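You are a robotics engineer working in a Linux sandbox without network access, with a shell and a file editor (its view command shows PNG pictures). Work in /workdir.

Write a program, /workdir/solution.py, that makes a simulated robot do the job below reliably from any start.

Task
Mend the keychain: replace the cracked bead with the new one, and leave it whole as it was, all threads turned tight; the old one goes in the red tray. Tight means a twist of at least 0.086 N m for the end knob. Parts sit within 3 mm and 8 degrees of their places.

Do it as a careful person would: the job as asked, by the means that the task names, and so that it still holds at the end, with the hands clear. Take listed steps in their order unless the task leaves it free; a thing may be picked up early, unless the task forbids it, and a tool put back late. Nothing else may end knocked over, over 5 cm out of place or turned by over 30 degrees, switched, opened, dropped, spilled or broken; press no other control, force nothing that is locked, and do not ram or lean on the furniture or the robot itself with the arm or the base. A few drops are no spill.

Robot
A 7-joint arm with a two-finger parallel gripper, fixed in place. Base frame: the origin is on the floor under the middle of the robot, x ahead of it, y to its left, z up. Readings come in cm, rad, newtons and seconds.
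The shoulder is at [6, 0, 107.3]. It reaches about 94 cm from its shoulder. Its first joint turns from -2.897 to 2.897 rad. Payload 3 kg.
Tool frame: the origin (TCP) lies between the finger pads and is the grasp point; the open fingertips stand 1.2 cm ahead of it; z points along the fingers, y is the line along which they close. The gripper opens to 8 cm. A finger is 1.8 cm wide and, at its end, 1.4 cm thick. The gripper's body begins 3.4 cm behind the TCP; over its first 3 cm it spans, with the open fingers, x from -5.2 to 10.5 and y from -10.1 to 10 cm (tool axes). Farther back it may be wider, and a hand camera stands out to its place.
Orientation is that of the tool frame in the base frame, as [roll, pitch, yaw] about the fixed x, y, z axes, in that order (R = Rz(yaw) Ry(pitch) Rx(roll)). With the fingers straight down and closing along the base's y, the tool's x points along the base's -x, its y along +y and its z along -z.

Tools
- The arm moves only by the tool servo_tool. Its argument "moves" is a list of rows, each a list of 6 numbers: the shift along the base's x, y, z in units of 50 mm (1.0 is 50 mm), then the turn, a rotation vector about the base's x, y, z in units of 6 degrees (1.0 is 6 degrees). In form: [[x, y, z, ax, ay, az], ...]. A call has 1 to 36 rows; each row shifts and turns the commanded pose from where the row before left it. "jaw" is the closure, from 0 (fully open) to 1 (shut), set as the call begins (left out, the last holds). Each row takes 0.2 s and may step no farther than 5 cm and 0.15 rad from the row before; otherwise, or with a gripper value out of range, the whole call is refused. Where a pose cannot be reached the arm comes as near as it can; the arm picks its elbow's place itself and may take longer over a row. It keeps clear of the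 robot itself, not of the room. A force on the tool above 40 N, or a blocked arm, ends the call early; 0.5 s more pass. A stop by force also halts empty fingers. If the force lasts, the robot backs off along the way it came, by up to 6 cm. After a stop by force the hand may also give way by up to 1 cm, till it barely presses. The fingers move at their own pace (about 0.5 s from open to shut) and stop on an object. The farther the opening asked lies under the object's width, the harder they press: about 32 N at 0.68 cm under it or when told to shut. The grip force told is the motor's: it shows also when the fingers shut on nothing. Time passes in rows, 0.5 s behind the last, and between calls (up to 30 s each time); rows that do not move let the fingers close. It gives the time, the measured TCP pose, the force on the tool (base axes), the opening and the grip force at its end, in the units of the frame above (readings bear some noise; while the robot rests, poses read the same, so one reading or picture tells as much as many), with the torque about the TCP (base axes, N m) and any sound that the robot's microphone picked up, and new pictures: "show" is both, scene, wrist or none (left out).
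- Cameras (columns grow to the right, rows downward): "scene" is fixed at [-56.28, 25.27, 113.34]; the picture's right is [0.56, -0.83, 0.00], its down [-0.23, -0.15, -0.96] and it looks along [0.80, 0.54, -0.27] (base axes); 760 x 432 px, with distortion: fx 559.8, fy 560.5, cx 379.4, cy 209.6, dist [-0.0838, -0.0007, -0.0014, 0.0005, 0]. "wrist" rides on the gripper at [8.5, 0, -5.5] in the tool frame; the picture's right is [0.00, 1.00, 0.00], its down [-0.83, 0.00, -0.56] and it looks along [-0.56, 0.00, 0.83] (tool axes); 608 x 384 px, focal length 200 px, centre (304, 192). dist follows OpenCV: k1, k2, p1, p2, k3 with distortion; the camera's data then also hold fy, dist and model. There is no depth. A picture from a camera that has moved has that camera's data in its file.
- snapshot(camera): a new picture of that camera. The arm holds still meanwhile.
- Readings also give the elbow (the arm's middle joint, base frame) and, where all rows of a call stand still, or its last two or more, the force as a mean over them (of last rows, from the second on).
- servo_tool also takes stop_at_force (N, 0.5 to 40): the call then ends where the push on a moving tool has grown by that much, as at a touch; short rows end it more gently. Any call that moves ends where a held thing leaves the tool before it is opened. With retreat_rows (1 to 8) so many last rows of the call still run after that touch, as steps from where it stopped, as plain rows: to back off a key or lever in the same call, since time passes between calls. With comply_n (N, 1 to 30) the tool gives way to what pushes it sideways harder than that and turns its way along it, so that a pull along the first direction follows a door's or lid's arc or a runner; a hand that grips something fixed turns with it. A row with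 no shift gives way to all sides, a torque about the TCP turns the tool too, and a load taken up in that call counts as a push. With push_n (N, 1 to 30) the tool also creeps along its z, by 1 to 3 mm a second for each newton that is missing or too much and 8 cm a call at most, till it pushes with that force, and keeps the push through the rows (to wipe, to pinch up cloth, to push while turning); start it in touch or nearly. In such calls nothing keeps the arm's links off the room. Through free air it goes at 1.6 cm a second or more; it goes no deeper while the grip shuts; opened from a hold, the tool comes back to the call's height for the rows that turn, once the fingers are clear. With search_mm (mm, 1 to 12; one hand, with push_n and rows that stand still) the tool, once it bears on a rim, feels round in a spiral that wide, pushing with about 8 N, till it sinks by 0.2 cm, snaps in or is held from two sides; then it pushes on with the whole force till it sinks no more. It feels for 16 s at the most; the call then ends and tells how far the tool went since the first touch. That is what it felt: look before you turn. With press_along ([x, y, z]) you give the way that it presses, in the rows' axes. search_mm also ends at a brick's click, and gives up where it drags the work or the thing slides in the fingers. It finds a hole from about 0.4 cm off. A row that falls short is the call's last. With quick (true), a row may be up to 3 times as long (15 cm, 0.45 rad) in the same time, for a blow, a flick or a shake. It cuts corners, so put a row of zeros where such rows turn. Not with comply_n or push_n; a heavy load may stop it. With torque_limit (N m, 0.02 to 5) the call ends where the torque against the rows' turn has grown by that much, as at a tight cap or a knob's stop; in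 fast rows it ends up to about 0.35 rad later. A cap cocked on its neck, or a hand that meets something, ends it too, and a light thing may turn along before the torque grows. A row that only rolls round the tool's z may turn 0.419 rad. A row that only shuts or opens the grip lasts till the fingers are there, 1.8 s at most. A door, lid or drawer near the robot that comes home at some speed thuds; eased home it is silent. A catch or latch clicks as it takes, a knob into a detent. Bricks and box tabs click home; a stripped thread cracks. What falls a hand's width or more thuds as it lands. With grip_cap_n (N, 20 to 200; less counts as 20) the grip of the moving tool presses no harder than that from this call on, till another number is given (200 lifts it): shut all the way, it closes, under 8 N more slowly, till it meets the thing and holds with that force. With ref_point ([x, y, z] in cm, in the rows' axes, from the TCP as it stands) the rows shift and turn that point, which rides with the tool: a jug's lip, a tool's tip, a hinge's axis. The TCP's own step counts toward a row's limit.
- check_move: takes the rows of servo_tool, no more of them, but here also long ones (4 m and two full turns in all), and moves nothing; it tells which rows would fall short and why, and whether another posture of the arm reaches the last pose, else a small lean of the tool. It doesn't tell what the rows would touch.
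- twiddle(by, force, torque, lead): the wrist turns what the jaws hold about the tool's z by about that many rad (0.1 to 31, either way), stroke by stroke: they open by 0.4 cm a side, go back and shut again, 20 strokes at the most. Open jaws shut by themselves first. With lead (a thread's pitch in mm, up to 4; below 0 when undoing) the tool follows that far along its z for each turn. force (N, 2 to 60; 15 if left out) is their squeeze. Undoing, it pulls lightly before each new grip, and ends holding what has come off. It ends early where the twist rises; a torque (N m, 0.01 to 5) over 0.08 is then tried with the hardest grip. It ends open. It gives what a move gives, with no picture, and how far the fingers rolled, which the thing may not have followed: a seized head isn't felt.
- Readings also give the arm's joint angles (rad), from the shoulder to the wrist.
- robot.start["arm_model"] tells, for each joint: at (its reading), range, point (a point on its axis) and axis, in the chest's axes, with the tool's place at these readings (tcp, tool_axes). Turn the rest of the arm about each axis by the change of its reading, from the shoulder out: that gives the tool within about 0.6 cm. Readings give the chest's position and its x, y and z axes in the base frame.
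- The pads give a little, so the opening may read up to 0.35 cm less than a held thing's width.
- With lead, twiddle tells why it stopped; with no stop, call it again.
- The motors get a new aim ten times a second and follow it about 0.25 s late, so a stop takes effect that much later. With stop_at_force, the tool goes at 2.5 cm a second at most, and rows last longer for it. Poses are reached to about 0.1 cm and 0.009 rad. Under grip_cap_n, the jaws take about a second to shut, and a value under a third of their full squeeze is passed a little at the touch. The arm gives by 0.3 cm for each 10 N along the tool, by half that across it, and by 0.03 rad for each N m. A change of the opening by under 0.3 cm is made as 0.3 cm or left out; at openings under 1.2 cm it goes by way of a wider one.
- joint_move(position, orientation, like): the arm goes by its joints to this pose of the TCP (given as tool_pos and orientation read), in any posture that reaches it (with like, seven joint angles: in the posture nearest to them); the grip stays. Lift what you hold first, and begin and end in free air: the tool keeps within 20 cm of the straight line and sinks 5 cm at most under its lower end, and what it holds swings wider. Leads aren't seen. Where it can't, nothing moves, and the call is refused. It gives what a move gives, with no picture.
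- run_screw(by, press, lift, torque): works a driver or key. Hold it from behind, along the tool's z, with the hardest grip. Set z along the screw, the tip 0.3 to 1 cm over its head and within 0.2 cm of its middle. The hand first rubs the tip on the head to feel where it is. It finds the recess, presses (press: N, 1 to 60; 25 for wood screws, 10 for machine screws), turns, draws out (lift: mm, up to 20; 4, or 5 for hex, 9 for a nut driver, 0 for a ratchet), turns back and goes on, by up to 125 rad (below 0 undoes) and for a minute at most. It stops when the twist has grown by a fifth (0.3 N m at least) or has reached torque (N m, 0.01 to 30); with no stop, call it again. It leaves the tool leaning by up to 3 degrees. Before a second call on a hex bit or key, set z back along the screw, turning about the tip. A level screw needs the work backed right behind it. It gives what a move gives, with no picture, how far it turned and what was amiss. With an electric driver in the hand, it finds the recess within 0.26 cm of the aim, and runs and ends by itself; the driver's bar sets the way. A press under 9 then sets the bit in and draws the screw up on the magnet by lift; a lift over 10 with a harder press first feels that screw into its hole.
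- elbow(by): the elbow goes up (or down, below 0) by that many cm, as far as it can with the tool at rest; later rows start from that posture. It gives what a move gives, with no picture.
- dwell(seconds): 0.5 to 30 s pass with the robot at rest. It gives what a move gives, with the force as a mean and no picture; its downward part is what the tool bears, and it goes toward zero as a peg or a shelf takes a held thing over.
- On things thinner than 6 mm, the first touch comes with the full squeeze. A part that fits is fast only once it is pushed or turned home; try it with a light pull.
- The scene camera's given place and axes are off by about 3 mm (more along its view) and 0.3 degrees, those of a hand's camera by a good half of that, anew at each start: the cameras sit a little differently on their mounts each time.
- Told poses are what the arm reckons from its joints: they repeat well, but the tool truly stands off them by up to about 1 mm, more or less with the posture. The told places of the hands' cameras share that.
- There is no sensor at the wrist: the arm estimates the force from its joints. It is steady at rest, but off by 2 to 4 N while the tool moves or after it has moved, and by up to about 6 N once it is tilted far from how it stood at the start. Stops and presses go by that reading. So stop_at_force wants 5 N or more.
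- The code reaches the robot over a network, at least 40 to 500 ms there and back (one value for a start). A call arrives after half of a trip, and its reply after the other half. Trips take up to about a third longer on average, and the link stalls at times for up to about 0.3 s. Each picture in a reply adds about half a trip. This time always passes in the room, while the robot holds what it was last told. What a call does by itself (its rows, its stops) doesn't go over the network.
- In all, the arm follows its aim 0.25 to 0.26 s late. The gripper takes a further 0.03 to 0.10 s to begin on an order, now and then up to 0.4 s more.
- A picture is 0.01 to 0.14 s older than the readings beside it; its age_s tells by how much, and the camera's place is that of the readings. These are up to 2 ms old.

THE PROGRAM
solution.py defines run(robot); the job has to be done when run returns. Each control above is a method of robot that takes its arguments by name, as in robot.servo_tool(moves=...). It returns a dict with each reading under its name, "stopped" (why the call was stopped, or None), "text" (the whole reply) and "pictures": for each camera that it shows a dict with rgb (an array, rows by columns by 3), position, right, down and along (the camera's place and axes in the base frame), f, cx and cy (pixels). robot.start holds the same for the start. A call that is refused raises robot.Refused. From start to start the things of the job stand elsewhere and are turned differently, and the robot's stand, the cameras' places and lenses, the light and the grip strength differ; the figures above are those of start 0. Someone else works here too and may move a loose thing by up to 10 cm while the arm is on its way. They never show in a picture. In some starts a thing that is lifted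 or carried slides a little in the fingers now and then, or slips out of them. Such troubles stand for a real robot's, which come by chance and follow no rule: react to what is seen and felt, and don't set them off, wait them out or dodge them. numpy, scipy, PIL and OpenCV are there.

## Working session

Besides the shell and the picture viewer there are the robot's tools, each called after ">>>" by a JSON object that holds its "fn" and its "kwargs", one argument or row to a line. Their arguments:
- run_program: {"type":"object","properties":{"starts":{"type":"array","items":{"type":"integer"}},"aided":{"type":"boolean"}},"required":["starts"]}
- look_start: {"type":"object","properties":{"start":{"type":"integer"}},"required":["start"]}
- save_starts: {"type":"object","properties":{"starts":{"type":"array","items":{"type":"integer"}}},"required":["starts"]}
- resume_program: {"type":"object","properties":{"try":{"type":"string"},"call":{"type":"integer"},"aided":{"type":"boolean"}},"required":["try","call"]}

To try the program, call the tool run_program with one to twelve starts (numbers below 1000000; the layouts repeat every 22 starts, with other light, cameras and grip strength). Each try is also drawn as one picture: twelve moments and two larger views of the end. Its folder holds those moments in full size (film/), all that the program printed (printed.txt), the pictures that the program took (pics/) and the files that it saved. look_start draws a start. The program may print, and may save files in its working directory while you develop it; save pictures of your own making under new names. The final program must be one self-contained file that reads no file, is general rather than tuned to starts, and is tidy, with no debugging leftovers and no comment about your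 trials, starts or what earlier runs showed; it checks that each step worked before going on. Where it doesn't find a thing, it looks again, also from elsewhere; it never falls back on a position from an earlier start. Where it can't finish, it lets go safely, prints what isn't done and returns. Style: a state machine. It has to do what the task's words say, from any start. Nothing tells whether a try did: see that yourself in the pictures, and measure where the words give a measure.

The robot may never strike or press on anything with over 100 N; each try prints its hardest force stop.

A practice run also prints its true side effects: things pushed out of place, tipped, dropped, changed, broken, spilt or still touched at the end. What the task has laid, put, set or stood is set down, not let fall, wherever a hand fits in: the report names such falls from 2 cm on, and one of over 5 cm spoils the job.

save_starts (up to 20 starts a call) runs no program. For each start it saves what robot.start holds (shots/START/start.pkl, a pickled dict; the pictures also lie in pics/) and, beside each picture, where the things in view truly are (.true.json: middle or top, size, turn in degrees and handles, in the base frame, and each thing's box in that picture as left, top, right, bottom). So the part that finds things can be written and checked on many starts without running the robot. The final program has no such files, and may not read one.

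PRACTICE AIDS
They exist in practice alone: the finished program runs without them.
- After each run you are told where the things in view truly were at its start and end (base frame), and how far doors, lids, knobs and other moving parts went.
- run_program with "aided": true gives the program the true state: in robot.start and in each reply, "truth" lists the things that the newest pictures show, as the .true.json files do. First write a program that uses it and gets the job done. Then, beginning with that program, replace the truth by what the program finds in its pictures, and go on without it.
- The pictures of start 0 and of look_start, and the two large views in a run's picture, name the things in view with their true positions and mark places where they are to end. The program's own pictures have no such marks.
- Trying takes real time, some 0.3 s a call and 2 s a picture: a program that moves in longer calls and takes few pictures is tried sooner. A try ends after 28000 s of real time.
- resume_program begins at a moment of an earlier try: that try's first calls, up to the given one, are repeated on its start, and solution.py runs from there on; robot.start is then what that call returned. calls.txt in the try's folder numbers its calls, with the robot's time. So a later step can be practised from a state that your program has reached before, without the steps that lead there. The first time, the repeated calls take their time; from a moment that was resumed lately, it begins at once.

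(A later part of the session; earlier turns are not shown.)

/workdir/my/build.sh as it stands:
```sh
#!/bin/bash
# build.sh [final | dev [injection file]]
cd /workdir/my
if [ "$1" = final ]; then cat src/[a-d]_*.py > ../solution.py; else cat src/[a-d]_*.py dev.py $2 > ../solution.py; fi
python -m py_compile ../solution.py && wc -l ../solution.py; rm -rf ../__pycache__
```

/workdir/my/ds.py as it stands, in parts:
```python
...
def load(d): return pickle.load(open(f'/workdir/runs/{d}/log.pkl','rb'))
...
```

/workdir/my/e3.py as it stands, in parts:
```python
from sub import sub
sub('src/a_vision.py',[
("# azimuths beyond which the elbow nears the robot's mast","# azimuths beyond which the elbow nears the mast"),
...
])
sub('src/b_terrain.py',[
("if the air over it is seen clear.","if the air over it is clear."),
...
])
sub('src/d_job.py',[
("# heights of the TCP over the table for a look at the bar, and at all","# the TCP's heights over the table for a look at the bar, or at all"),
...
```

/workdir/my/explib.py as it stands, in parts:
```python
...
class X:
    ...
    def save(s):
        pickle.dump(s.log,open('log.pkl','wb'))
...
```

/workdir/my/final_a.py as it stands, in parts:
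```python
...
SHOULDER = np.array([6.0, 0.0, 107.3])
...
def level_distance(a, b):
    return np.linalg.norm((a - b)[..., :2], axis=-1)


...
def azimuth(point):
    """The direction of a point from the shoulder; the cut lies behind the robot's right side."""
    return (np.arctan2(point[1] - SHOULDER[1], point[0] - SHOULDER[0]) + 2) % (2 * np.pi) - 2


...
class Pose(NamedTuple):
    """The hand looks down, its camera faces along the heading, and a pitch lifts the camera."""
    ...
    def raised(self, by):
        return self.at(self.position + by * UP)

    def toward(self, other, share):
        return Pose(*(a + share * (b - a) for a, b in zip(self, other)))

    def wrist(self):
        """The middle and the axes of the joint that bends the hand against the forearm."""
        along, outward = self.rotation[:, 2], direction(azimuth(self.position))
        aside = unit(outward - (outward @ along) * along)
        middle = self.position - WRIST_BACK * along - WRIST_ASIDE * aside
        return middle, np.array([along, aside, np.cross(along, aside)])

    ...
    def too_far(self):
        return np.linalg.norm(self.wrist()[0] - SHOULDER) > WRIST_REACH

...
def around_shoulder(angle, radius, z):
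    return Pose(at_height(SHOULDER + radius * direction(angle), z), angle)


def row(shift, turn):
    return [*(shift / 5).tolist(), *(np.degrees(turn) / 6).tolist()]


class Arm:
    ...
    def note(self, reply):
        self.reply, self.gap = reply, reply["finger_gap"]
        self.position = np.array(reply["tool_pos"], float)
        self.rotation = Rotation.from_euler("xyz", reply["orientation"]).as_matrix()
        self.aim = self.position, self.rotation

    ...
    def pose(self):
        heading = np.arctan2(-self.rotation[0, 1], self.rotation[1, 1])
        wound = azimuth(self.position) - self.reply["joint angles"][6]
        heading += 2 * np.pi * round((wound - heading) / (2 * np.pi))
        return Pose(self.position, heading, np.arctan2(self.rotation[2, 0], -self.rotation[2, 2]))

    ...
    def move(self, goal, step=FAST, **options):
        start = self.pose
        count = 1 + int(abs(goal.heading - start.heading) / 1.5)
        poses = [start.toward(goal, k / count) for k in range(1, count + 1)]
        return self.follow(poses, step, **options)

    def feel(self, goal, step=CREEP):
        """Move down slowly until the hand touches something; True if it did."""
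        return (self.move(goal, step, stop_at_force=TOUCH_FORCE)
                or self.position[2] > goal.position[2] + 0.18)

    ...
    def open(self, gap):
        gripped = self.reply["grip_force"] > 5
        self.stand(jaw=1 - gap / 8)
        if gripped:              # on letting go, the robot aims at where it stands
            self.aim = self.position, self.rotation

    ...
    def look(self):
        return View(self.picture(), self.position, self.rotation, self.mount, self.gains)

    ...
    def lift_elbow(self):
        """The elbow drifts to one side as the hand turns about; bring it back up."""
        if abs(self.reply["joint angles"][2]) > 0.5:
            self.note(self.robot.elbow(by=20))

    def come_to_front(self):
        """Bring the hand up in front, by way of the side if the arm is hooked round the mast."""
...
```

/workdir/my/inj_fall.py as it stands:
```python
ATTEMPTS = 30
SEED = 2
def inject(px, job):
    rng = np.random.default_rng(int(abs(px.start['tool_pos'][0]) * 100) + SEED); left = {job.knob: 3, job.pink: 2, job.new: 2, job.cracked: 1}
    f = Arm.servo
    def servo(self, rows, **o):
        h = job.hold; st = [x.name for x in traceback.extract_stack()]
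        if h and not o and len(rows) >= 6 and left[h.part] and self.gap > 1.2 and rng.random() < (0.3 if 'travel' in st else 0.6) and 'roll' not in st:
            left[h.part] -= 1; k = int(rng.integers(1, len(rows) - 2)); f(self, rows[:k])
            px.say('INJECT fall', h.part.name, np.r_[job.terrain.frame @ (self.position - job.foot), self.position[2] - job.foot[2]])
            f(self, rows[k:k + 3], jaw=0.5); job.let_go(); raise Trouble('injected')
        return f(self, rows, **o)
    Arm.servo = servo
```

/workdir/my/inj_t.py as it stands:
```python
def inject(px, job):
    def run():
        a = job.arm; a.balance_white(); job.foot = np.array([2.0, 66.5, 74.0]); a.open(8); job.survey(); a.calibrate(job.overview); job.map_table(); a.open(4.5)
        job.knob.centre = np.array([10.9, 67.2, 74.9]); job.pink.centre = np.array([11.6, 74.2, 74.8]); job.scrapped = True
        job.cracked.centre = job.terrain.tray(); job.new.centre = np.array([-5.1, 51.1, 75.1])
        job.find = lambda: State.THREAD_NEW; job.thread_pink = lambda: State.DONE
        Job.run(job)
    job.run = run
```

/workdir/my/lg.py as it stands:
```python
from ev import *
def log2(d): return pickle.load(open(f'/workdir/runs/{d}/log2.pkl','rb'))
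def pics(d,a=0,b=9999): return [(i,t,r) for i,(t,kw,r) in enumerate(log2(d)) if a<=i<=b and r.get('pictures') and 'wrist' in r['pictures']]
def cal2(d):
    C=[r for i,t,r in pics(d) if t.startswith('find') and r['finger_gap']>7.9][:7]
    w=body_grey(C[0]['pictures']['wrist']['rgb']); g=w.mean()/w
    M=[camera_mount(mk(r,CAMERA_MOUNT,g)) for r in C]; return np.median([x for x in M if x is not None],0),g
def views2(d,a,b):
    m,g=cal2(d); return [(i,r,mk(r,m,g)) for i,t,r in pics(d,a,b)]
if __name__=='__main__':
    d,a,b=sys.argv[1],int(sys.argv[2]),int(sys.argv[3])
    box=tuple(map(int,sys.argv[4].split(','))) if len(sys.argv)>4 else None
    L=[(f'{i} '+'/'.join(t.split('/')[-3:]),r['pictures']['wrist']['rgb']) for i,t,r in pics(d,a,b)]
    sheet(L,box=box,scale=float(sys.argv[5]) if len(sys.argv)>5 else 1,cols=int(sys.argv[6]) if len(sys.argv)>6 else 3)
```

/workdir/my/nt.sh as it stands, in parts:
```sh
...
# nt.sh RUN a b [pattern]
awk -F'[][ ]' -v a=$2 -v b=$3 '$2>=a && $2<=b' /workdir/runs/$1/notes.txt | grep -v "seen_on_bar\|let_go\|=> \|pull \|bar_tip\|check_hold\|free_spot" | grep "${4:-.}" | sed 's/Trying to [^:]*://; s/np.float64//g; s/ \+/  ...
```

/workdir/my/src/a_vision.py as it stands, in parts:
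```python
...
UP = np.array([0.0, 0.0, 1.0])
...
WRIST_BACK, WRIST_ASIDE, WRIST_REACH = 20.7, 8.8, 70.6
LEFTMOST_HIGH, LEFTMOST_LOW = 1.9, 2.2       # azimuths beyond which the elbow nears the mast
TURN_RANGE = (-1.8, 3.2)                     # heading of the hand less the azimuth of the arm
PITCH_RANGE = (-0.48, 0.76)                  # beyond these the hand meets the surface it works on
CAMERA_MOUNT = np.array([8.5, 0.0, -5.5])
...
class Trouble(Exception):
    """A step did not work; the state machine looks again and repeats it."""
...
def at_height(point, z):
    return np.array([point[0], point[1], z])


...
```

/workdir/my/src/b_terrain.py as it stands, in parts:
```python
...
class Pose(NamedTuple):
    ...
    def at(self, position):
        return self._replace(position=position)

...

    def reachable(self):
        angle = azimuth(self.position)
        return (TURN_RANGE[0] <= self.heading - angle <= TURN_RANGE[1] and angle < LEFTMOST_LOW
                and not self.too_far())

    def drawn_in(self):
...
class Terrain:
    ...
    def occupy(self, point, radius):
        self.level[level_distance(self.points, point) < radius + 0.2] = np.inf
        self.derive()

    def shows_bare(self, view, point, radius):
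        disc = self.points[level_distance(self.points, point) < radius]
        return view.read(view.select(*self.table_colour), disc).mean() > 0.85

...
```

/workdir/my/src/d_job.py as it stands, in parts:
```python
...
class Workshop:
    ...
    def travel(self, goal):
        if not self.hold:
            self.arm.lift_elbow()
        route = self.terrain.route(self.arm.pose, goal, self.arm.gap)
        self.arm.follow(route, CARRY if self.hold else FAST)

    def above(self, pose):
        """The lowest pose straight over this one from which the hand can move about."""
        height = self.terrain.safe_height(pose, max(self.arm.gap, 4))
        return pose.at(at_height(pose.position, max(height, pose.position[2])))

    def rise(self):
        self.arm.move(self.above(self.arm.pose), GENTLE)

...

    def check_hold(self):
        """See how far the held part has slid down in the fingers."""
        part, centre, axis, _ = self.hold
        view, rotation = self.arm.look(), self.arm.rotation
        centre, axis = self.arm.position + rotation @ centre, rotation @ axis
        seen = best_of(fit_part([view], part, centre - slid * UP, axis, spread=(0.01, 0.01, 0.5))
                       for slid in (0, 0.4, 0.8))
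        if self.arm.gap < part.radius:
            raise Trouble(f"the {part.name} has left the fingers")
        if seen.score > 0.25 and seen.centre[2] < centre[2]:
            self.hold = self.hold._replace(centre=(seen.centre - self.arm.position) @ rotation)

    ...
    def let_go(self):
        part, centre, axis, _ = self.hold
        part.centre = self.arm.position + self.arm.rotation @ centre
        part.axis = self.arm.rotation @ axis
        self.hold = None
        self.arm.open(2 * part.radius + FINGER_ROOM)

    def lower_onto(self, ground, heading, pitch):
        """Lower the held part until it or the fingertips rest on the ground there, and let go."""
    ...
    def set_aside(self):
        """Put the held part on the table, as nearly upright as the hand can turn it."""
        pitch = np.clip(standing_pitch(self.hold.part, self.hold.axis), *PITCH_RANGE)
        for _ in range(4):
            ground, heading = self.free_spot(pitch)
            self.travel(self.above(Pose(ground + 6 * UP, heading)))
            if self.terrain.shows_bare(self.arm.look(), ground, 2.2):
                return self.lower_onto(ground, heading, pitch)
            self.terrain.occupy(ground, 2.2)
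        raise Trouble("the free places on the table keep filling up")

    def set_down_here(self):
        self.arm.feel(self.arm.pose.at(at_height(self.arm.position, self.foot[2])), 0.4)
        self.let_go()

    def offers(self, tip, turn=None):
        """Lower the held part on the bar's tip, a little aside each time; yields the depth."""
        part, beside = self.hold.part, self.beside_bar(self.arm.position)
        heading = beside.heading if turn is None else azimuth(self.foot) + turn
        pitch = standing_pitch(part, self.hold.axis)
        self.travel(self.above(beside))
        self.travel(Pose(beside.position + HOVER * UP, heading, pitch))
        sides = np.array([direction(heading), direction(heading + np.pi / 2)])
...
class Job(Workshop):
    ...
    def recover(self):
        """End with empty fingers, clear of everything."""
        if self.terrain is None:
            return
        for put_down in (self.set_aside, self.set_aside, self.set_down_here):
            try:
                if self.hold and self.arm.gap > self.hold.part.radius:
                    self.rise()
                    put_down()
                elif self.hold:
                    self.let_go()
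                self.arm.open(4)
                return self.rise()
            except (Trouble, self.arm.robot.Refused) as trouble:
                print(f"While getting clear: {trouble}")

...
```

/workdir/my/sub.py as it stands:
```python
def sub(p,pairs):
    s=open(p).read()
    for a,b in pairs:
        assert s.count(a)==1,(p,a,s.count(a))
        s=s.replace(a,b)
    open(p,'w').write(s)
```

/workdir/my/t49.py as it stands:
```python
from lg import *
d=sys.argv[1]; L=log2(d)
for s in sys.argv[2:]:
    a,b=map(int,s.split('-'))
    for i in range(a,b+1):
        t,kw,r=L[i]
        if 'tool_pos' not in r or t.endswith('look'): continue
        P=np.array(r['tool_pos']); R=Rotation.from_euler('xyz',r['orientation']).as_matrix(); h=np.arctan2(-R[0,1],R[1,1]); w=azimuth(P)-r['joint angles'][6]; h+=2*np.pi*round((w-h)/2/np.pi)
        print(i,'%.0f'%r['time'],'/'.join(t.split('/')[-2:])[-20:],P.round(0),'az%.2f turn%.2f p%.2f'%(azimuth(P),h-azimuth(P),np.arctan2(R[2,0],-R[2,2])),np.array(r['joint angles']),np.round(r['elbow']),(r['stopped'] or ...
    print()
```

```bash
cd /workdir/my && d=$(ls -d ../runs/052* | xargs basename) && grep -v seen_on_bar ../runs/$d/notes.txt | sed 's/np.float64//g' | cut -c1-150 | head -30; python t49.py $d 18-62
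```

```text
[11 566] survey () tray [10.5  8.5]
[20 583] bar_tip [-0.02 -0.04 13.49]
[30 609] examine new bead at [-5.1 51.1 75.1] -> [-5.01 51.23 75.34] tilt 58 | err [-0.01  0.03  0.04] tilt 120 yaw -15.0
[30 609] best_grasp [0.2  0.08 0.34] turn -1.40 pitch 0.56 gap 3.9 room 2.9
[35 620] take new bead [-0.05 -0.    0.39] [-0.44  0.02 -0.9 ] gap 2.5
[36 621] free_spot [-11.19  52.68  74.  ] turn -1.40 pitch -0.45 from bar 19.1
[41 633] >> Trying to thread the new bead: the arm fell short of its aim
[42 634] free_spot [-11.19  52.68  74.  ] turn -1.40 pitch -0.45 from bar 19.1
[47 645] >> While getting clear: the arm fell short of its aim
[48 646] free_spot [-11.19  52.68  74.  ] turn -1.40 pitch -0.45 from bar 19.1
[53 657] >> While getting clear: the arm fell short of its aim
[55 660] >> While getting clear: the arm fell short of its aim
[63 678] bar_tip [-0.   -0.04 13.49]
[73 704] >> Trying to thread the new bead: the arm fell short of its aim
[74 705] free_spot [-8.2  52.86 74.  ] turn -1.40 pitch -0.45 from bar 17.0
[76 708] free_spot [-15.19  52.44  74.  ] turn -1.40 pitch -0.45 from bar 22.2
[81 720] >> While getting clear: the arm fell short of its aim
[82 721] free_spot [-15.19  52.44  74.  ] turn -1.40 pitch -0.45 from bar 22.2
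[87 732] >> While getting clear: the arm fell short of its aim
[89 735] >> While getting clear: the arm fell short of its aim
[97 753] bar_tip [ 0.01 -0.03 13.49]
[114 795] examine new bead at [-5.01 51.23 75.34] -> [-11.02  52.74  75.16] tilt 0 | err [ 0.18  0.04 -4.44] tilt 153 yaw 5.0
[114 795] best_grasp [0.  0.  0.4] turn -1.70 pitch 0.00 gap 3.9 room 10.9
[119 805] take new bead [ 0.1  -0.    0.35] [-0.    0.02 -1.  ] gap 2.42
[123 815] check_hold [ 0.1  -0.    0.35] err [ 0.03 -0.03  0.02] tilt 180 yaw 2.0
[125 820] offer depth 0.76
[127 825] let_go 
[128 827] thread_new => THREAD_NEW
[135 838] thread_new => THREAD_PINK
[139 846] >> The keychain is mended.
19 582 look_at_bar/move [ 2. 66. 91.] az1.63 turn1.20 p0.00 [ 1.24  0.58  0.44  1.73 -0.3   0.91 -1.02] [ 10.  23. 130.] 
21 584 locate/open [ 2. 66. 91.] az1.63 turn1.20 p0.00 [ 1.24  0.58  0.44  1.73 -0.3   0.91 -1.01] [ 10.  23. 130.] 
22 590 examine/travel [-6. 45. 79.] az1.83 turn2.81 p-0.30 [ 0.96  0.61  0.79  2.28 -0.52  0.8  -2.48] [ 14.  22. 130.] 
24 592 travel/lift_elbow [-6. 45. 79.] az1.83 turn2.81 p-0.30 [ 1.46  0.45  0.33  2.3  -0.09  0.71 -2.78] [  6.  21. 132.] 
25 596 examine/travel [-5. 51. 80.] az1.78 turn1.45 p-0.29 [ 1.48  0.45  0.27  2.29  0.44  0.43 -1.92] [  6.  21. 132.] 
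27 602 examine/travel [-7. 57. 79.] az1.79 turn0.05 p0.00 [ 2.04  0.6  -0.24  2.05  0.26  0.52 -0.22] [ -3.  23. 129.] 
29 608 examine/travel [-5. 51. 80.] az1.78 turn-1.69 p-0.30 [ 2.11  0.47 -0.27  2.25 -0.34  0.53  2.07] [ -3.  19. 132.] 
31 610 pick_up/open [-5. 51. 80.] az1.78 turn-1.69 p-0.30 [ 2.11  0.47 -0.27  2.25 -0.34  0.53  2.07] [ -3.  19. 132.] 
32 614 pick_up/travel [-5. 51. 80.] az1.78 turn-1.39 p0.56 [1.26 0.55 0.39 2.15 0.51 0.74 0.81] [ 10.  23. 130.] 
34 618 feel/move [-5. 51. 76.] az1.78 turn-1.39 p0.56 [1.28 0.65 0.38 2.12 0.5  0.67 0.79] [ 10.  25. 128.] 
35 620 grip/grip [-5. 51. 76.] az1.78 turn-1.39 p0.56 [1.28 0.65 0.38 2.12 0.5  0.66 0.79] [ 10.  25. 128.] 
36 621 rise/move [-5. 51. 80.] az1.78 turn-1.40 p0.56 [1.26 0.55 0.39 2.15 0.5  0.74 0.83] [ 10.  23. 130.] 
37 624 set_aside/travel [-11.  53.  80.] az1.89 turn-1.40 p0.00 [ 1.82  0.49  0.06  2.19 -0.06  0.46  1.44] [  0.  21. 131.] 
39 628 lower_onto/travel [-11.  53.  77.] az1.89 turn-1.40 p-0.35 [ 2.    0.56 -0.08  2.15 -0.69  0.48  2.07] [ -3.  22. 130.] 
40 629 lower_onto/move [-11.  53.  77.] az1.89 turn-1.40 p-0.35 [ 2.    0.56 -0.08  2.15 -0.69  0.48  2.07] [ -3.  22. 130.] 
41 633 feel/move [-11.  53.  77.] az1.89 turn-1.40 p-0.35 [ 2.    0.57 -0.08  2.15 -0.7   0.48  2.07] [ -3.  22. 130.] 
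42 634 rise/move [-11.  53.  77.] az1.89 turn-1.40 p-0.35 [ 2.    0.57 -0.08  2.15 -0.7   0.48  2.07] [ -3.  22. 130.] 
43 636 set_aside/travel [-11.  53.  80.] az1.89 turn-1.40 p-0.01 [ 1.66  0.5   0.21  2.19 -0.24  0.48  1.57] [  2.  22. 131.] 
45 640 lower_onto/travel [-11.  53.  77.] az1.89 turn-1.41 p-0.30 [ 2.01  0.56 -0.1   2.16 -0.59  0.45  1.99] [ -3.  22. 130.] 
46 641 lower_onto/move [-11.  53.  77.] az1.89 turn-1.41 p-0.34 [ 1.98  0.58 -0.06  2.14 -0.69  0.48  2.08] [ -3.  22. 129.] 
47 645 feel/move [-11.  53.  76.] az1.89 turn-1.41 p-0.34 [ 1.98  0.58 -0.07  2.14 -0.69  0.48  2.08] [ -3.  22. 129.] 
48 646 rise/move [-11.  53.  77.] az1.89 turn-1.41 p-0.34 [ 1.98  0.57 -0.06  2.15 -0.69  0.48  2.07] [ -3.  22. 129.] 
49 649 set_aside/travel [-11.  53.  80.] az1.89 turn-1.40 p-0.01 [ 1.65  0.5   0.22  2.19 -0.24  0.47  1.57] [  2.  22. 131.] 
51 652 lower_onto/travel [-11.  53.  77.] az1.89 turn-1.40 p-0.31 [ 2.02  0.56 -0.1   2.17 -0.6   0.44  1.99] [ -3.  22. 130.] 
52 653 lower_onto/move [-11.  53.  77.] az1.89 turn-1.40 p-0.34 [ 1.99  0.58 -0.07  2.14 -0.7   0.47  2.08] [ -3.  22. 129.] 
53 657 feel/move [-11.  53.  76.] az1.89 turn-1.40 p-0.34 [ 1.99  0.58 -0.07  2.14 -0.7   0.47  2.08] [ -3.  22. 129.] 
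54 658 rise/move [-11.  53.  77.] az1.89 turn-1.40 p-0.34 [ 1.99  0.57 -0.07  2.15 -0.69  0.48  2.07] [ -3.  22. 130.] 
55 660 feel/move [-11.  53.  76.] az1.89 turn-1.40 p-0.34 [ 1.99  0.59 -0.07  2.14 -0.7   0.46  2.08] [ -3.  22. 129.] 
56 661 thread/open [-11.  53.  76.] az1.89 turn-1.40 p-0.34 [ 1.99  0.59 -0.07  2.14 -0.7   0.46  2.08] [ -3.  22. 129.] 
57 668 look_at_bar/travel [ 2. 67. 92.] az1.63 turn-1.20 p-0.00 [ 1.52  0.52  0.13  1.73 -0.09  0.9   1.25] [  6.  23. 131.] 
58 669 look_at_bar/move [ 2. 67. 91.] az1.63 turn-1.20 p-0.00 [ 1.52  0.54  0.13  1.74 -0.09  0.88  1.25] [  6.  23. 130.] 
60 673 look_at_bar/move [ 2. 67. 91.] az1.63 turn0.00 p-0.00 [ 1.33  0.56  0.34  1.73 -0.24  0.89  0.15] [  9.  23. 130.] 
62 676 look_at_bar/move [ 2. 67. 91.] az1.63 turn1.20 p-0.00 [ 1.16  0.6   0.54  1.73 -0.38  0.91 -0.98] [ 12.  24. 129.] 
```

```bash
cd /workdir/my && cat > inj_r.py <<'E'
def inject(px, job):
    def run():
        a = job.arm; a.open(8); a.come_to_front(); rng = np.random.default_rng(1); D = []
        a.move(around_shoulder(1.5, 58, 100)._replace(heading=2.2)); a.lift_elbow(); a.note(px.elbow(by=20))
        for k in range(420):
            az, r, turn, pitch = rng.uniform(1.7, 2.35), rng.uniform(42, 80), rng.uniform(-1.7, 3.1), rng.choice([0, 0, -0.45, -0.3, 0.4, 0.75])
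            goal = Pose(around_shoulder(az, r, 76).position, az + turn, pitch)
            if goal.too_far(): continue
            start = a.pose; poses = [start.toward(goal.raised(6), j / 10) for j in range(1, 11)] + [goal]
            (p, R), rows = a.aim, []
            for q in poses:
                rows.append(row(q.position - p, Rotation.from_matrix(q.rotation @ R.T).as_rotvec())); p, R = q.position, q.rotation
            t = px.r.check_move(moves=rows)['text']
            w = goal.wrist()[0]; D.append((az, r, turn, pitch, azimuth(w), level_distance(w, SHOULDER), t))
        pickle.dump(D, open('reach.pkl', 'wb')); print('end')
    job.run = run
E
./build.sh dev inj_r.py
```

```text
1646 ../solution.py
```

>>> {"fn": "run_program", "kwargs": {
  "starts": [5],
  "aided": true
}}

```text
start 5: the program ran to its end; ended at 40 s after 393 calls; force stops 0; side effects: none; picture: runs/053_start5/film.png
truly, at the start (base frame, cm): small bead middle [2.0, 66.5, 79.5], turned 0.0 degrees; small bead middle [2.0, 66.5, 81.2], turned 0.0 degrees; spacer bead middle [2.0, 66.5, 82.5], turned 0.0 degrees; new bead middle [-10.6, 59.6, 75.7], turned -4.0 degrees; small bead middle [2.0, 66.5, 86.0], turned 0.0 degrees; end knob middle [2.0, 66.5, 87.8], turned 0.0 degrees; cracked bead middle [2.0, 66.5, 84.1], turned 0.0 degrees; red tray top [21.0, 65.5, 74.4], turned 0.0 degrees; keychain bar middle [2.0, 66.5, 81.3], turned 0.0 degrees; large bead middle [-10.3, 65.0, 75.7], turned -4.0 degrees; bead peg board middle [-18.5, 62.8, 74.7], turned -4.0 degrees
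truly, at the end (base frame, cm): small bead middle [2.0, 66.5, 79.5], turned 0.0 degrees; small bead middle [2.0, 66.5, 81.2], turned 0.0 degrees; spacer bead middle [2.0, 66.5, 82.5], turned 0.0 degrees; new bead middle [-10.6, 59.6, 75.7], turned -4.0 degrees; small bead middle [2.0, 66.5, 86.0], turned 0.0 degrees; end knob middle [2.0, 66.5, 87.8], turned 0.0 degrees; cracked bead middle [2.0, 66.5, 84.1], turned 0.0 degrees; red tray top [21.0, 65.5, 74.4], turned 0.0 degrees; keychain bar middle [2.0, 66.5, 81.3], turned 0.0 degrees; scrap tray middle [21.0, 65.5, 74.9], turned 0.0 degrees; large bead middle [-10.3, 65.0, 75.7], turned -4.0 degrees; leaflet middle [12.5, 89.8, 87.3], turned -10.0 degrees; bead peg board middle [-18.5, 62.8, 74.7], turned -4.0 degrees
0 troubles; end
```

```bash
cd /workdir/my && d=$(ls -d ../runs/053*) && python - <<E
import pickle,numpy as np
from PIL import Image,ImageDraw
D=pickle.load(open('$d/reach.pkl','rb')); print(len(D))
bad=[x for x in D if 'every row' not in x[-1]]; print(len(bad))
for x in bad[:5]: print(np.round(x[:6],2),x[-1][:420].replace('\n',' | '))
S=Image.new('RGB',(1200,600),'white'); d=ImageDraw.Draw(S)
for o,(i,j) in ((0,(0,1)),(600,(4,5))):
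    for a in np.arange(1.4,2.7,.1): d.line([(o+(a-1.4)*450,0),(o+(a-1.4)*450,600)],fill=(220,220,220)); d.text((o+(a-1.4)*450,0),'%.1f'%a,fill=0)
    for r in range(20,90,10): d.line([(o,600-(r-15)*8),(o+600,600-(r-15)*8)],fill=(220,220,220)); d.text((o,600-(r-15)*8),str(r),fill=0)
    for x in D:
        u,v=o+(x[i]-1.4)*450,600-(x[j]-15)*8; c=(0,160,0) if 'every row' in x[-1] else (255,0,0) if 'body' in x[-1] else (0,0,255)
        d.ellipse([u-4,v-4,u+4,v+4],fill=c)
S.save('z.png')
E
```

```text
387
18
[ 1.82 57.06 -1.67 -0.3   1.94 49.27] would fall short: row 11 (row 11: the arm would meet the robot's body; short by 1.3 cm and 0.0 rad; another posture of the arm reaches the last pose)
[ 2.31 42.86 -1.13 -0.3   2.47 31.97] would fall short: row 9, 10, 11 (row 9: the arm would meet the robot's body; short by 1.2 cm and 0.035 rad; no clear posture reaches the last pose from here; it does with the tool turned by [-0.244, 0.105, 0.0] rad about the base axes)
[ 2.34 42.1   0.06 -0.45  2.32 25.19] would fall short: row 10, 11 (row 10: the arm would meet the robot's body; short by 0.9 cm and 0.017 rad; no clear posture reaches the last pose from here; it does with the tool turned by [0.0, -0.244, -0.087] rad about the base axes)
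[ 2.11 60.94 -1.52 -0.3   2.22 52.2 ] would fall short: row 10, 11 (row 10: the arm would meet the robot's body; short by 0.5 cm and 0.017 rad; another posture of the arm reaches the last pose)
[ 1.84 48.67 -1.36 -0.45  2.06 38.95] would fall short: row 11 (row 11: the arm would meet the robot's body; short by 6.0 cm and 0.017 rad; another posture of the arm reaches the last pose)
```

View /workdir/my/z.png

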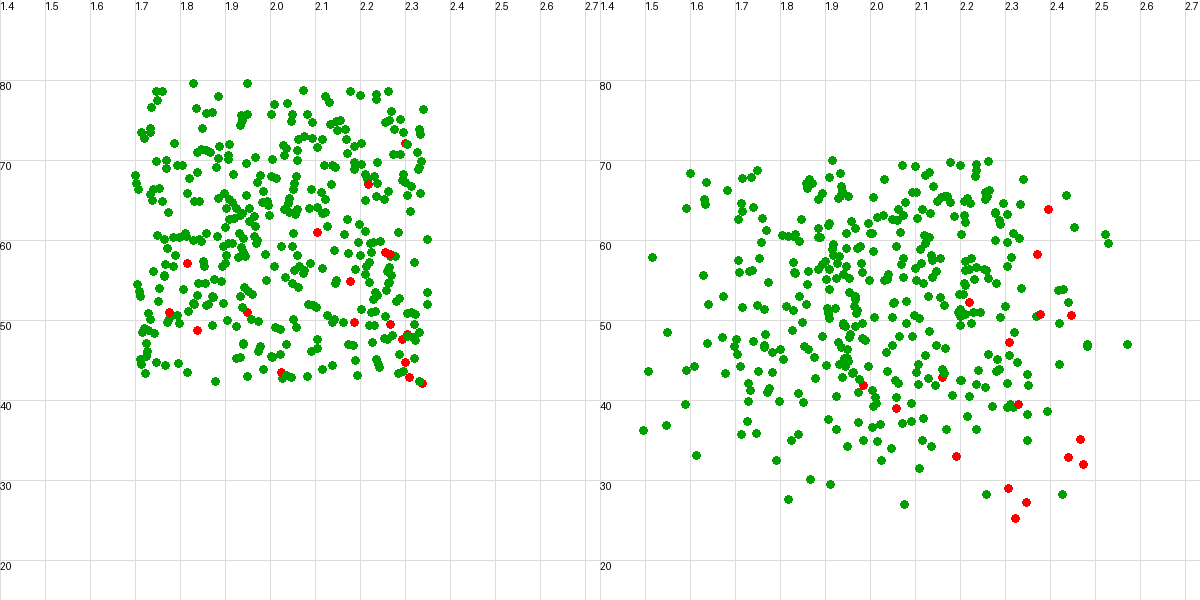

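```bash
cd /workdir/my && python - <<E
import pickle,numpy as np
D=pickle.load(open('../runs/053_start5/reach.pkl','rb'))
for x in sorted(D,key=lambda x:x[0]):
    if 'every row' not in x[-1]: print(np.round(x[:6],2),x[-1][17:32],'other' if 'another' in x[-1] else 'none', x[-1].split('short by')[1][:24])
A=np.array([x[:6] for x in D]); ok=np.array(['every row' in x[-1] for x in D])
for name,m in (('turn<-0.5,pitch<0',(A[:,2]<-.5)&(A[:,3]<0)),('turn<-0.5,pitch=0',(A[:,2]<-.5)&(A[:,3]==0)),('turn<-0.5,pitch>0',(A[:,2]<-.5)&(A[:,3]>0)),('turn>-0.5',A[:,2]>-.5)):
    m=m&(A[:,0]<2.2); print(name,m.sum(),(~ok[m]).sum())
E
```

```text
[ 1.78 51.   -1.42 -0.45  1.99 41.79]  row 11 (row 11 other  6.2 cm and 0.017 rad; a
[ 1.82 57.06 -1.67 -0.3   1.94 49.27]  row 11 (row 11 other  1.3 cm and 0.0 rad; ano
[ 1.84 48.67 -1.36 -0.45  2.06 38.95]  row 11 (row 11 other  6.0 cm and 0.017 rad; a
[ 1.95 50.99 -1.53 -0.45  2.16 42.78]  row 10, 11 (ro other  1.6 cm and 0.087 rad; a
[ 2.03 43.43 -1.21 -0.3   2.19 32.96]  row 11 (row 11 other  1.9 cm and 0.0 rad; ano
[ 2.11 60.94 -1.52 -0.3   2.22 52.2 ]  row 10, 11 (ro other  0.5 cm and 0.017 rad; a
[ 2.18 54.77 -1.7  -0.3   2.31 47.16]  row 10, 11 (ro other  2.4 cm and 0.105 rad; a
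[ 2.19 49.69 -1.26 -0.3   2.33 39.44]  row 11 (row 11 other  2.9 cm and 0.0 rad; ano
[ 2.22 66.93 -1.5  -0.45  2.37 58.21]  row 10, 11 (ro other  3.6 cm and 0.105 rad; a
[ 2.26 58.44 -1.68 -0.3   2.38 50.7 ]  row 10, 11 (ro other  3.4 cm and 0.122 rad; a
[ 2.27 58.18 -1.61 -0.45  2.45 50.51]  row 9, 10, 11  other  1.9 cm and 0.07 rad; an
[ 2.27 49.45  3.01  0.75  2.31 29.  ]  row 10, 11 (ro none  0.8 cm and 0.052 rad; n
[ 2.29 47.58  2.97  0.75  2.35 27.19]  row 9, 10, 11  none  1.6 cm and 0.105 rad; n
[ 2.3  72.11 -1.6  -0.3   2.4  63.77]  row 10, 11 (ro other  2.8 cm and 0.07 rad; an
[ 2.3  44.71 -0.95 -0.3   2.44 32.81]  row 10, 11 (ro none  3.4 cm and 0.07 rad; no
[ 2.31 48.16  2.25  0.4   2.47 35.05]  row 10, 11 (ro other  4.6 cm and 0.244 rad; a
[ 2.31 42.86 -1.13 -0.3   2.47 31.97]  row 9, 10, 11  none  1.2 cm and 0.035 rad; n
[ 2.34 42.1   0.06 -0.45  2.32 25.19]  row 10, 11 (ro none  0.9 cm and 0.017 rad; n
turn<-0.5,pitch<0 33 8
turn<-0.5,pitch=0 29 0
turn<-0.5,pitch>0 23 0
turn>-0.5 200 0
```

```bash
cd /workdir/my && cp -r src src_044 && python - <<'E'
from sub import sub
sub('src/a_vision.py',[("LEFTMOST_HIGH, LEFTMOST_LOW = 1.9, 2.2       # azimuths beyond which the elbow nears the mast\n",
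"LEFTMOST_HIGH, LEFTMOST_LOW = 1.9, 2.2       # azimuths beyond which the elbow nears the mast\nMAST_AZIMUTH, MAST_RANGE = 1.7, 56.0         # a wrist past the one and within the other is by it\n")])
sub('src/b_terrain.py',[
('''    def reachable(self):
        angle = azimuth(self.position)
        return (TURN_RANGE[0] <= self.heading - angle <= TURN_RANGE[1] and angle < LEFTMOST_LOW
                and not self.too_far())
''','''    def cramped(self):
        """By the mast, the elbow has no room for a hand that faces right and leans to the left."""
        wrist = self.wrist()[0]
        return (self.pitch < -0.1 and self.heading - azimuth(self.position) < -0.9
                and azimuth(wrist) > MAST_AZIMUTH and level_distance(wrist, SHOULDER) < MAST_RANGE)

    def reachable(self):
        angle = azimuth(self.position)
        return (TURN_RANGE[0] <= self.heading - angle <= TURN_RANGE[1] and angle < LEFTMOST_LOW
                and not self.too_far() and not self.cramped())
''')])
sub('src/d_job.py',[
('''            self.travel(self.above(Pose(ground + 6 * UP, heading)))
            if self.terrain.shows_bare(self.arm.look(), ground, 2.2):
                return self.lower_onto(ground, heading, pitch)
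            self.terrain.occupy(ground, 2.2)
        raise Trouble("the free places on the table keep filling up")

    def set_down_here(self):
        self.arm.feel(self.arm.pose.at(at_height(self.arm.position, self.foot[2])), 0.4)
        self.let_go()
''','''            try:
                self.travel(self.above(Pose(ground + 6 * UP, heading)))
                if self.terrain.shows_bare(self.arm.look(), ground, 2.2):
                    return self.lower_onto(ground, heading, pitch)
            finally:
                if self.hold and self.arm.gap > self.hold.part.radius:      # go elsewhere next time
                    self.terrain.occupy(ground, 2.2)
        raise Trouble("the free places on the table keep filling up")

    def set_down_here(self):
        """The last resort: take the held part as low as the arm will go, and let go."""
        level = self.above(self.arm.pose._replace(pitch=0))
        with suppress(Trouble):
            self.travel(level)
            self.arm.feel(level.at(at_height(level.position, self.foot[2])), 0.4)
        self.let_go()
'''),
('''    def check_hold(self):
''','''    def still_holding(self):
        return self.hold is not None and self.arm.gap > self.hold.part.radius

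    def check_hold(self):
'''),
('''        if self.arm.gap < part.radius:
            raise Trouble(f"the {part.name} has left the fingers")
''','''        if not self.still_holding():
            raise Trouble(f"the {part.name} has left the fingers")
'''),
('''                if self.hold and self.arm.gap > self.hold.part.radius:      # go elsewhere next time
''','''                if self.still_holding():         # this place is no good
'''),
('''                if self.hold and self.arm.gap > self.hold.part.radius:
                    self.rise()
''','''                if self.still_holding():
                    self.rise()
'''),
])
E
awk 'length>100' src/*.py; ./build.sh dev inj_t.py
```

```text
1655 ../solution.py
```

>>> {"fn": "resume_program", "kwargs": {
  "try": "044_start115",
  "call": 278,
  "aided": true
}}

```text
start 115: the program ran to its end; ended at 723 s after 81 calls; force stops 0; side effects: none; picture: runs/054_start115/film.png
truly, at the start (base frame, cm): small bead middle [2.0, 66.5, 79.5], turned 0.0 degrees; small bead middle [2.0, 66.5, 81.2], turned 0.0 degrees; spacer bead middle [2.0, 66.5, 82.5], turned 0.0 degrees; new bead middle [-10.6, 59.6, 75.7], turned -4.0 degrees; small bead middle [2.0, 66.5, 86.0], turned 0.0 degrees; end knob middle [2.0, 66.5, 87.8], turned 0.0 degrees; cracked bead middle [2.0, 66.5, 84.1], turned 0.0 degrees; red tray top [21.0, 65.5, 74.4], turned 0.0 degrees; scrap tray middle [21.0, 65.5, 74.9], turned 0.0 degrees
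truly, at the end (base frame, cm): small bead middle [2.0, 66.5, 79.5], turned 2.0 degrees; small bead middle [2.0, 66.5, 81.2], turned 2.0 degrees; spacer bead middle [2.0, 66.5, 82.5], turned 2.0 degrees; new bead middle [2.0, 66.5, 84.1], turned 56.0 degrees; small bead middle [11.6, 74.2, 74.8], turned -107.0 degrees; end knob middle [10.9, 67.2, 74.9], turned -94.0 degrees; cracked bead middle [20.9, 65.7, 75.5], turned 6.0 degrees; red tray top [21.0, 65.5, 74.4], turned 0.0 degrees; keychain bar middle [2.0, 66.5, 81.3], turned 3.0 degrees; large bead middle [-10.3, 65.0, 75.7], turned -4.0 degrees; scrap tray middle [21.0, 65.5, 74.9], turned 0.0 degrees; bead peg board middle [-18.5, 62.8, 74.7], turned -4.0 degrees
0 troubles; The keychain is mended.
```

```bash
cd /workdir/my && d=$(ls -d ../runs/054* | xargs basename) && grep -v seen_on_bar ../runs/$d/notes.txt | sed 's/np.float64//g' | cut -c1-150 | head -30
```

```text
[11 566] survey () tray [10.5  8.5]
[20 583] bar_tip [-0.04 -0.04 13.49]
[30 607] examine new bead at [-5.1 51.1 75.1] -> [-5.01 51.23 75.34] tilt 58 | err [-0.01  0.03  0.04] tilt 120 yaw -15.0
[30 607] best_grasp [0.21 0.05 0.34] turn -1.55 pitch 0.56 gap 3.9 room 2.5
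[35 618] take new bead [0.08 0.   0.51] [-0.44  0.06 -0.9 ] gap 2.5
[36 620] free_spot [-11.19  52.68  74.  ] turn -0.50 pitch -0.45 from bar 19.1
[42 635] let_go 
[55 664] examine new bead at [-11.12  52.69  75.12] -> [-11.13  52.69  75.2 ] tilt 0 | err [-0.03 -0.01 -4.2 ] tilt 152 yaw 62.0
[55 664] best_grasp [0.  0.  0.4] turn -1.70 pitch 0.00 gap 3.9 room 11.0
[62 683] take new bead [0.16 0.   0.41] [ 0.  0. -1.] gap 2.5
[66 693] check_hold [0.17 0.   0.47] err [ 0.04 -0.02  0.02] tilt 180 yaw 57.0
[68 698] offer depth 0.76
[70 703] let_go 
[71 706] thread_new => THREAD_NEW
[78 717] thread_new => THREAD_PINK
[81 723] >> The keychain is mended.
```

```bash
cd /workdir/my && rm -f ../runs/040_start20/log2.pkl ../runs/040_start8/log2.pkl && sed -i 's/^SEED = 2/SEED = 7/; s/^ATTEMPTS = 30/ATTEMPTS = 16/; s/left = {job.knob: 3, job.pink: 2, job.new: 2, job.cracked: 1}/left = {job.knob: 1, job.pink: 1, job.new: 2, job.cracked: 1}/' inj_fall.py && ./build.sh dev inj_fall.py
```

```text
1660 ../solution.py
```

>>> {"fn": "run_program", "kwargs": {
  "starts": [26,27,38,41,34,23],
  "aided": true
}}

```text
start 26: the program ran to its end; ended at 970 s after 479 calls; force stops 0; side effects: none; picture: runs/055_start26/film.png
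truly, at the start (base frame, cm): small bead middle [2.0, 71.5, 79.5], turned 0.0 degrees; small bead middle [2.0, 71.5, 81.2], turned 0.0 degrees; spacer bead middle [2.0, 71.5, 82.5], turned 0.0 degrees; new bead middle [-8.7, 59.8, 75.7], turned -6.0 degrees; small bead middle [2.0, 71.5, 86.0], turned 0.0 degrees; end knob middle [2.0, 71.5, 87.8], turned 0.0 degrees; cracked bead middle [2.0, 71.5, 84.1], turned 0.0 degrees; red tray top [21.0, 70.5, 74.4], turned 0.0 degrees
truly, at the end (base frame, cm): small bead middle [2.0, 71.5, 79.5], turned -3.0 degrees; small bead middle [2.0, 71.5, 81.2], turned -3.0 degrees; spacer bead middle [2.0, 71.5, 82.5], turned -3.0 degrees; new bead middle [2.1, 71.5, 84.1], turned 5.0 degrees; small bead middle [2.0, 71.5, 86.0], turned 34.0 degrees; end knob middle [2.0, 71.5, 87.8], turned 18.0 degrees; cracked bead middle [21.0, 70.6, 75.5], turned 7.0 degrees; red tray top [21.0, 70.5, 74.4], turned 0.0 degrees; keychain bar middle [2.0, 71.5, 81.3], turned -4.0 degrees; large bead middle [-8.1, 65.1, 75.7], turned -6.0 degrees; bead peg board middle [-16.5, 63.3, 74.7], turned -6.0 degrees; scrap tray middle [21.0, 70.5, 74.9], turned 0.0 degrees
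4 troubles; The keychain is mended.

start 27: the program ran to its end; ended at 1009 s after 515 calls; force stops 0; side effects: none; picture: runs/055_start27/film.png
truly, at the start (base frame, cm): small bead middle [2.0, 66.5, 79.5], turned 0.0 degrees; small bead middle [2.0, 66.5, 81.2], turned 0.0 degrees; spacer bead middle [2.0, 66.5, 82.5], turned 0.0 degrees; new bead middle [-10.6, 59.6, 75.7], turned -4.0 degrees; small bead middle [2.0, 66.5, 86.0], turned 0.0 degrees; end knob middle [2.0, 66.5, 87.8], turned 0.0 degrees; cracked bead middle [2.0, 66.5, 84.1], turned 0.0 degrees; red tray top [21.0, 65.5, 74.4], turned 0.0 degrees
truly, at the end (base frame, cm): small bead middle [2.1, 66.6, 79.5], turned -2.0 degrees; small bead middle [2.1, 66.6, 81.2], turned -2.0 degrees; spacer bead middle [2.1, 66.6, 82.5], turned -2.0 degrees; new bead middle [2.1, 66.6, 84.1], turned 60.0 degrees; small bead middle [2.1, 66.6, 86.0], turned -14.0 degrees; end knob middle [2.1, 66.5, 87.8], turned 97.0 degrees; cracked bead middle [20.9, 65.6, 75.5], turned 6.0 degrees; red tray top [21.0, 65.5, 74.4], turned 0.0 degrees; keychain bar middle [2.1, 66.5, 81.3], turned -4.0 degrees; large bead middle [-10.2, 65.0, 75.7], turned -4.0 degrees; scrap tray middle [21.0, 65.5, 74.9], turned 0.0 degrees; bead peg board middle [-18.5, 62.8, 74.7], turned -4.0 degrees
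6 troubles; The keychain is mended.

start 38: the program ran to its end; ended at 995 s after 488 calls; force stops 0; side effects: none; picture: runs/055_start38/film.png
truly, at the start (base frame, cm): small bead middle [12.0, 66.5, 79.5], turned 0.0 degrees; small bead middle [12.0, 66.5, 81.2], turned 0.0 degrees; spacer bead middle [12.0, 66.5, 82.5], turned 0.0 degrees; new bead middle [3.3, 52.7, 75.7], turned 7.0 degrees; small bead middle [12.0, 66.5, 86.0], turned 0.0 degrees; end knob middle [12.0, 66.5, 87.8], turned 0.0 degrees; cracked bead middle [12.0, 66.5, 84.1], turned 0.0 degrees; red tray top [31.0, 65.5, 74.4], turned 0.0 degrees; large bead middle [2.7, 58.1, 75.7], turned 7.0 degrees; bead peg board middle [-5.0, 54.4, 74.7], turned 7.0 degrees; keychain bar middle [12.0, 66.5, 81.3], turned 0.0 degrees
truly, at the end (base frame, cm): small bead middle [11.9, 66.5, 79.5], turned -6.0 degrees; small bead middle [11.9, 66.5, 81.2], turned -6.0 degrees; spacer bead middle [11.9, 66.5, 82.5], turned -6.0 degrees; new bead middle [11.9, 66.5, 84.1], turned 25.0 degrees; small bead middle [12.0, 66.5, 86.0], turned -13.0 degrees; end knob middle [12.0, 66.5, 87.8], turned 72.0 degrees; cracked bead middle [31.0, 65.6, 75.5], turned 6.0 degrees; red tray top [31.0, 65.5, 74.4], turned 0.0 degrees; keychain bar middle [12.0, 66.5, 81.3], turned -4.0 degrees; large bead middle [2.7, 58.1, 75.7], turned 7.0 degrees; bead peg board middle [-5.0, 54.4, 74.7], turned 7.0 degrees; scrap tray middle [31.0, 65.5, 74.9], turned 0.0 degrees; leaflet middle [1.8, 87.0, 87.3], turned 6.0 degrees
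4 troubles; The keychain is mended.

start 41: the program ran to its end; ended at 1693 s after 797 calls; force stops 0; side effects: none; picture: runs/055_start41/film.png
truly, at the start (base frame, cm): small bead middle [2.0, 66.5, 79.5], turned 0.0 degrees; small bead middle [2.0, 66.5, 81.2], turned 0.0 degrees; spacer bead middle [2.0, 66.5, 82.5], turned 0.0 degrees; new bead middle [-10.0, 59.7, 75.7], turned -20.0 degrees; small bead middle [2.0, 66.5, 86.0], turned 0.0 degrees; end knob middle [2.0, 66.5, 87.8], turned 0.0 degrees; cracked bead middle [2.0, 66.5, 84.1], turned 0.0 degrees; red tray top [21.0, 65.5, 74.4], turned 0.0 degrees; scrap tray middle [21.0, 65.5, 74.9], turned 0.0 degrees
truly, at the end (base frame, cm): small bead middle [2.0, 66.5, 79.5], turned -1.0 degrees; small bead middle [2.0, 66.5, 81.2], turned -1.0 degrees; spacer bead middle [2.0, 66.5, 82.5], turned -1.0 degrees; new bead middle [2.0, 66.6, 84.1], turned 135.0 degrees; small bead middle [2.0, 66.6, 86.0], turned 73.0 degrees; end knob middle [2.0, 66.5, 87.8], turned 55.0 degrees; cracked bead middle [17.7, 62.6, 75.5], turned 2.0 degrees; red tray top [17.8, 63.0, 74.4], turned 0.0 degrees; keychain bar middle [2.0, 66.5, 81.3], turned -4.0 degrees; large bead middle [-8.2, 64.8, 75.7], turned -20.0 degrees; scrap tray middle [17.8, 63.0, 74.9], turned 0.0 degrees; bead peg board middle [-16.7, 65.0, 74.7], turned -20.0 degrees
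11 troubles; The keychain is mended.

start 34: the program ran to its end; ended at 855 s after 366 calls; force stops 0; side effects: none; picture: runs/055_start34/film.png
truly, at the start (base frame, cm): small bead middle [7.0, 66.5, 79.5], turned 0.0 degrees; small bead middle [7.0, 66.5, 81.2], turned 0.0 degrees; spacer bead middle [7.0, 66.5, 82.5], turned 0.0 degrees; new bead middle [-10.6, 59.5, 75.7], turned -27.0 degrees; small bead middle [7.0, 66.5, 86.0], turned 0.0 degrees; end knob middle [7.0, 66.5, 87.8], turned 0.0 degrees; cracked bead middle [7.0, 66.5, 84.1], turned 0.0 degrees; red tray top [26.0, 65.5, 74.4], turned 0.0 degrees; large bead middle [-8.1, 64.3, 75.7], turned -27.0 degrees; bead peg board middle [-16.6, 65.6, 74.7], turned -27.0 degrees; keychain bar middle [7.0, 66.5, 81.3], turned 0.0 degrees
truly, at the end (base frame, cm): small bead middle [7.0, 66.5, 79.5], turned -5.0 degrees; small bead middle [7.0, 66.5, 81.2], turned -5.0 degrees; spacer bead middle [7.0, 66.5, 82.5], turned -5.0 degrees; new bead middle [7.0, 66.5, 84.1], turned -44.0 degrees; small bead middle [7.1, 66.5, 86.0], turned -30.0 degrees; end knob middle [7.1, 66.5, 87.8], turned -1.0 degrees; cracked bead middle [25.7, 65.5, 75.5], turned 5.0 degrees; red tray top [26.0, 65.5, 74.4], turned 0.0 degrees; keychain bar middle [7.1, 66.5, 81.3], turned -3.0 degrees; large bead middle [-8.1, 64.3, 75.7], turned -27.0 degrees; scrap tray middle [26.0, 65.5, 74.9], turned 0.0 degrees; bead peg board middle [-16.6, 65.6, 74.7], turned -27.0 degrees
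2 troubles; The keychain is mended.

start 23: the program ran to its end; ended at 954 s after 465 calls; force stops 0; side effects: none; picture: runs/055_start23/film.png
truly, at the start (base frame, cm): small bead middle [2.0, 66.5, 79.5], turned 0.0 degrees; small bead middle [2.0, 66.5, 81.2], turned 0.0 degrees; spacer bead middle [2.0, 66.5, 82.5], turned 0.0 degrees; new bead middle [-11.9, 63.2, 75.7], turned 33.0 degrees; small bead middle [2.0, 66.5, 86.0], turned 0.0 degrees; end knob middle [2.0, 66.5, 87.8], turned 0.0 degrees; cracked bead middle [2.0, 66.5, 84.1], turned 0.0 degrees; red tray top [21.0, 65.5, 74.4], turned 0.0 degrees; keychain bar middle [2.0, 66.5, 81.3], turned 0.0 degrees
truly, at the end (base frame, cm): 
4 troubles; The keychain is mended.
```

```bash
cd /workdir/runs && for d in 055*; do echo == $d $(grep -c INJECT $d/notes.txt) injected; grep ">>" $d/notes.txt | grep -v "injected\|left the tool" | sed 's/; the commanded.*//' | cut -c1-140 | head -8; done
```

```text
== 055_start23 4 injected
[465 954] >> The keychain is mended.
== 055_start26 4 injected
[479 970] >> The keychain is mended.
== 055_start27 4 injected
[515 1008] >> The keychain is mended.
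== 055_start34 2 injected
[366 855] >> The keychain is mended.
== 055_start38 4 injected
[488 995] >> The keychain is mended.
== 055_start41 4 injected
[516 988] >> Trying to thread the pink bead: the pink bead had to be rolled out of a tight place first
[550 1066] >> Trying to thread the pink bead: the pink bead had to be rolled out of a tight place first
[584 1138] >> Trying to thread the pink bead: the fingers met something beside the pink bead
[609 1190] >> Trying to thread the pink bead: the fingers met something beside the pink bead
[634 1243] >> Trying to thread the pink bead: the pink bead had to be rolled out of a tight place first
[797 1693] >> The keychain is mended.
```

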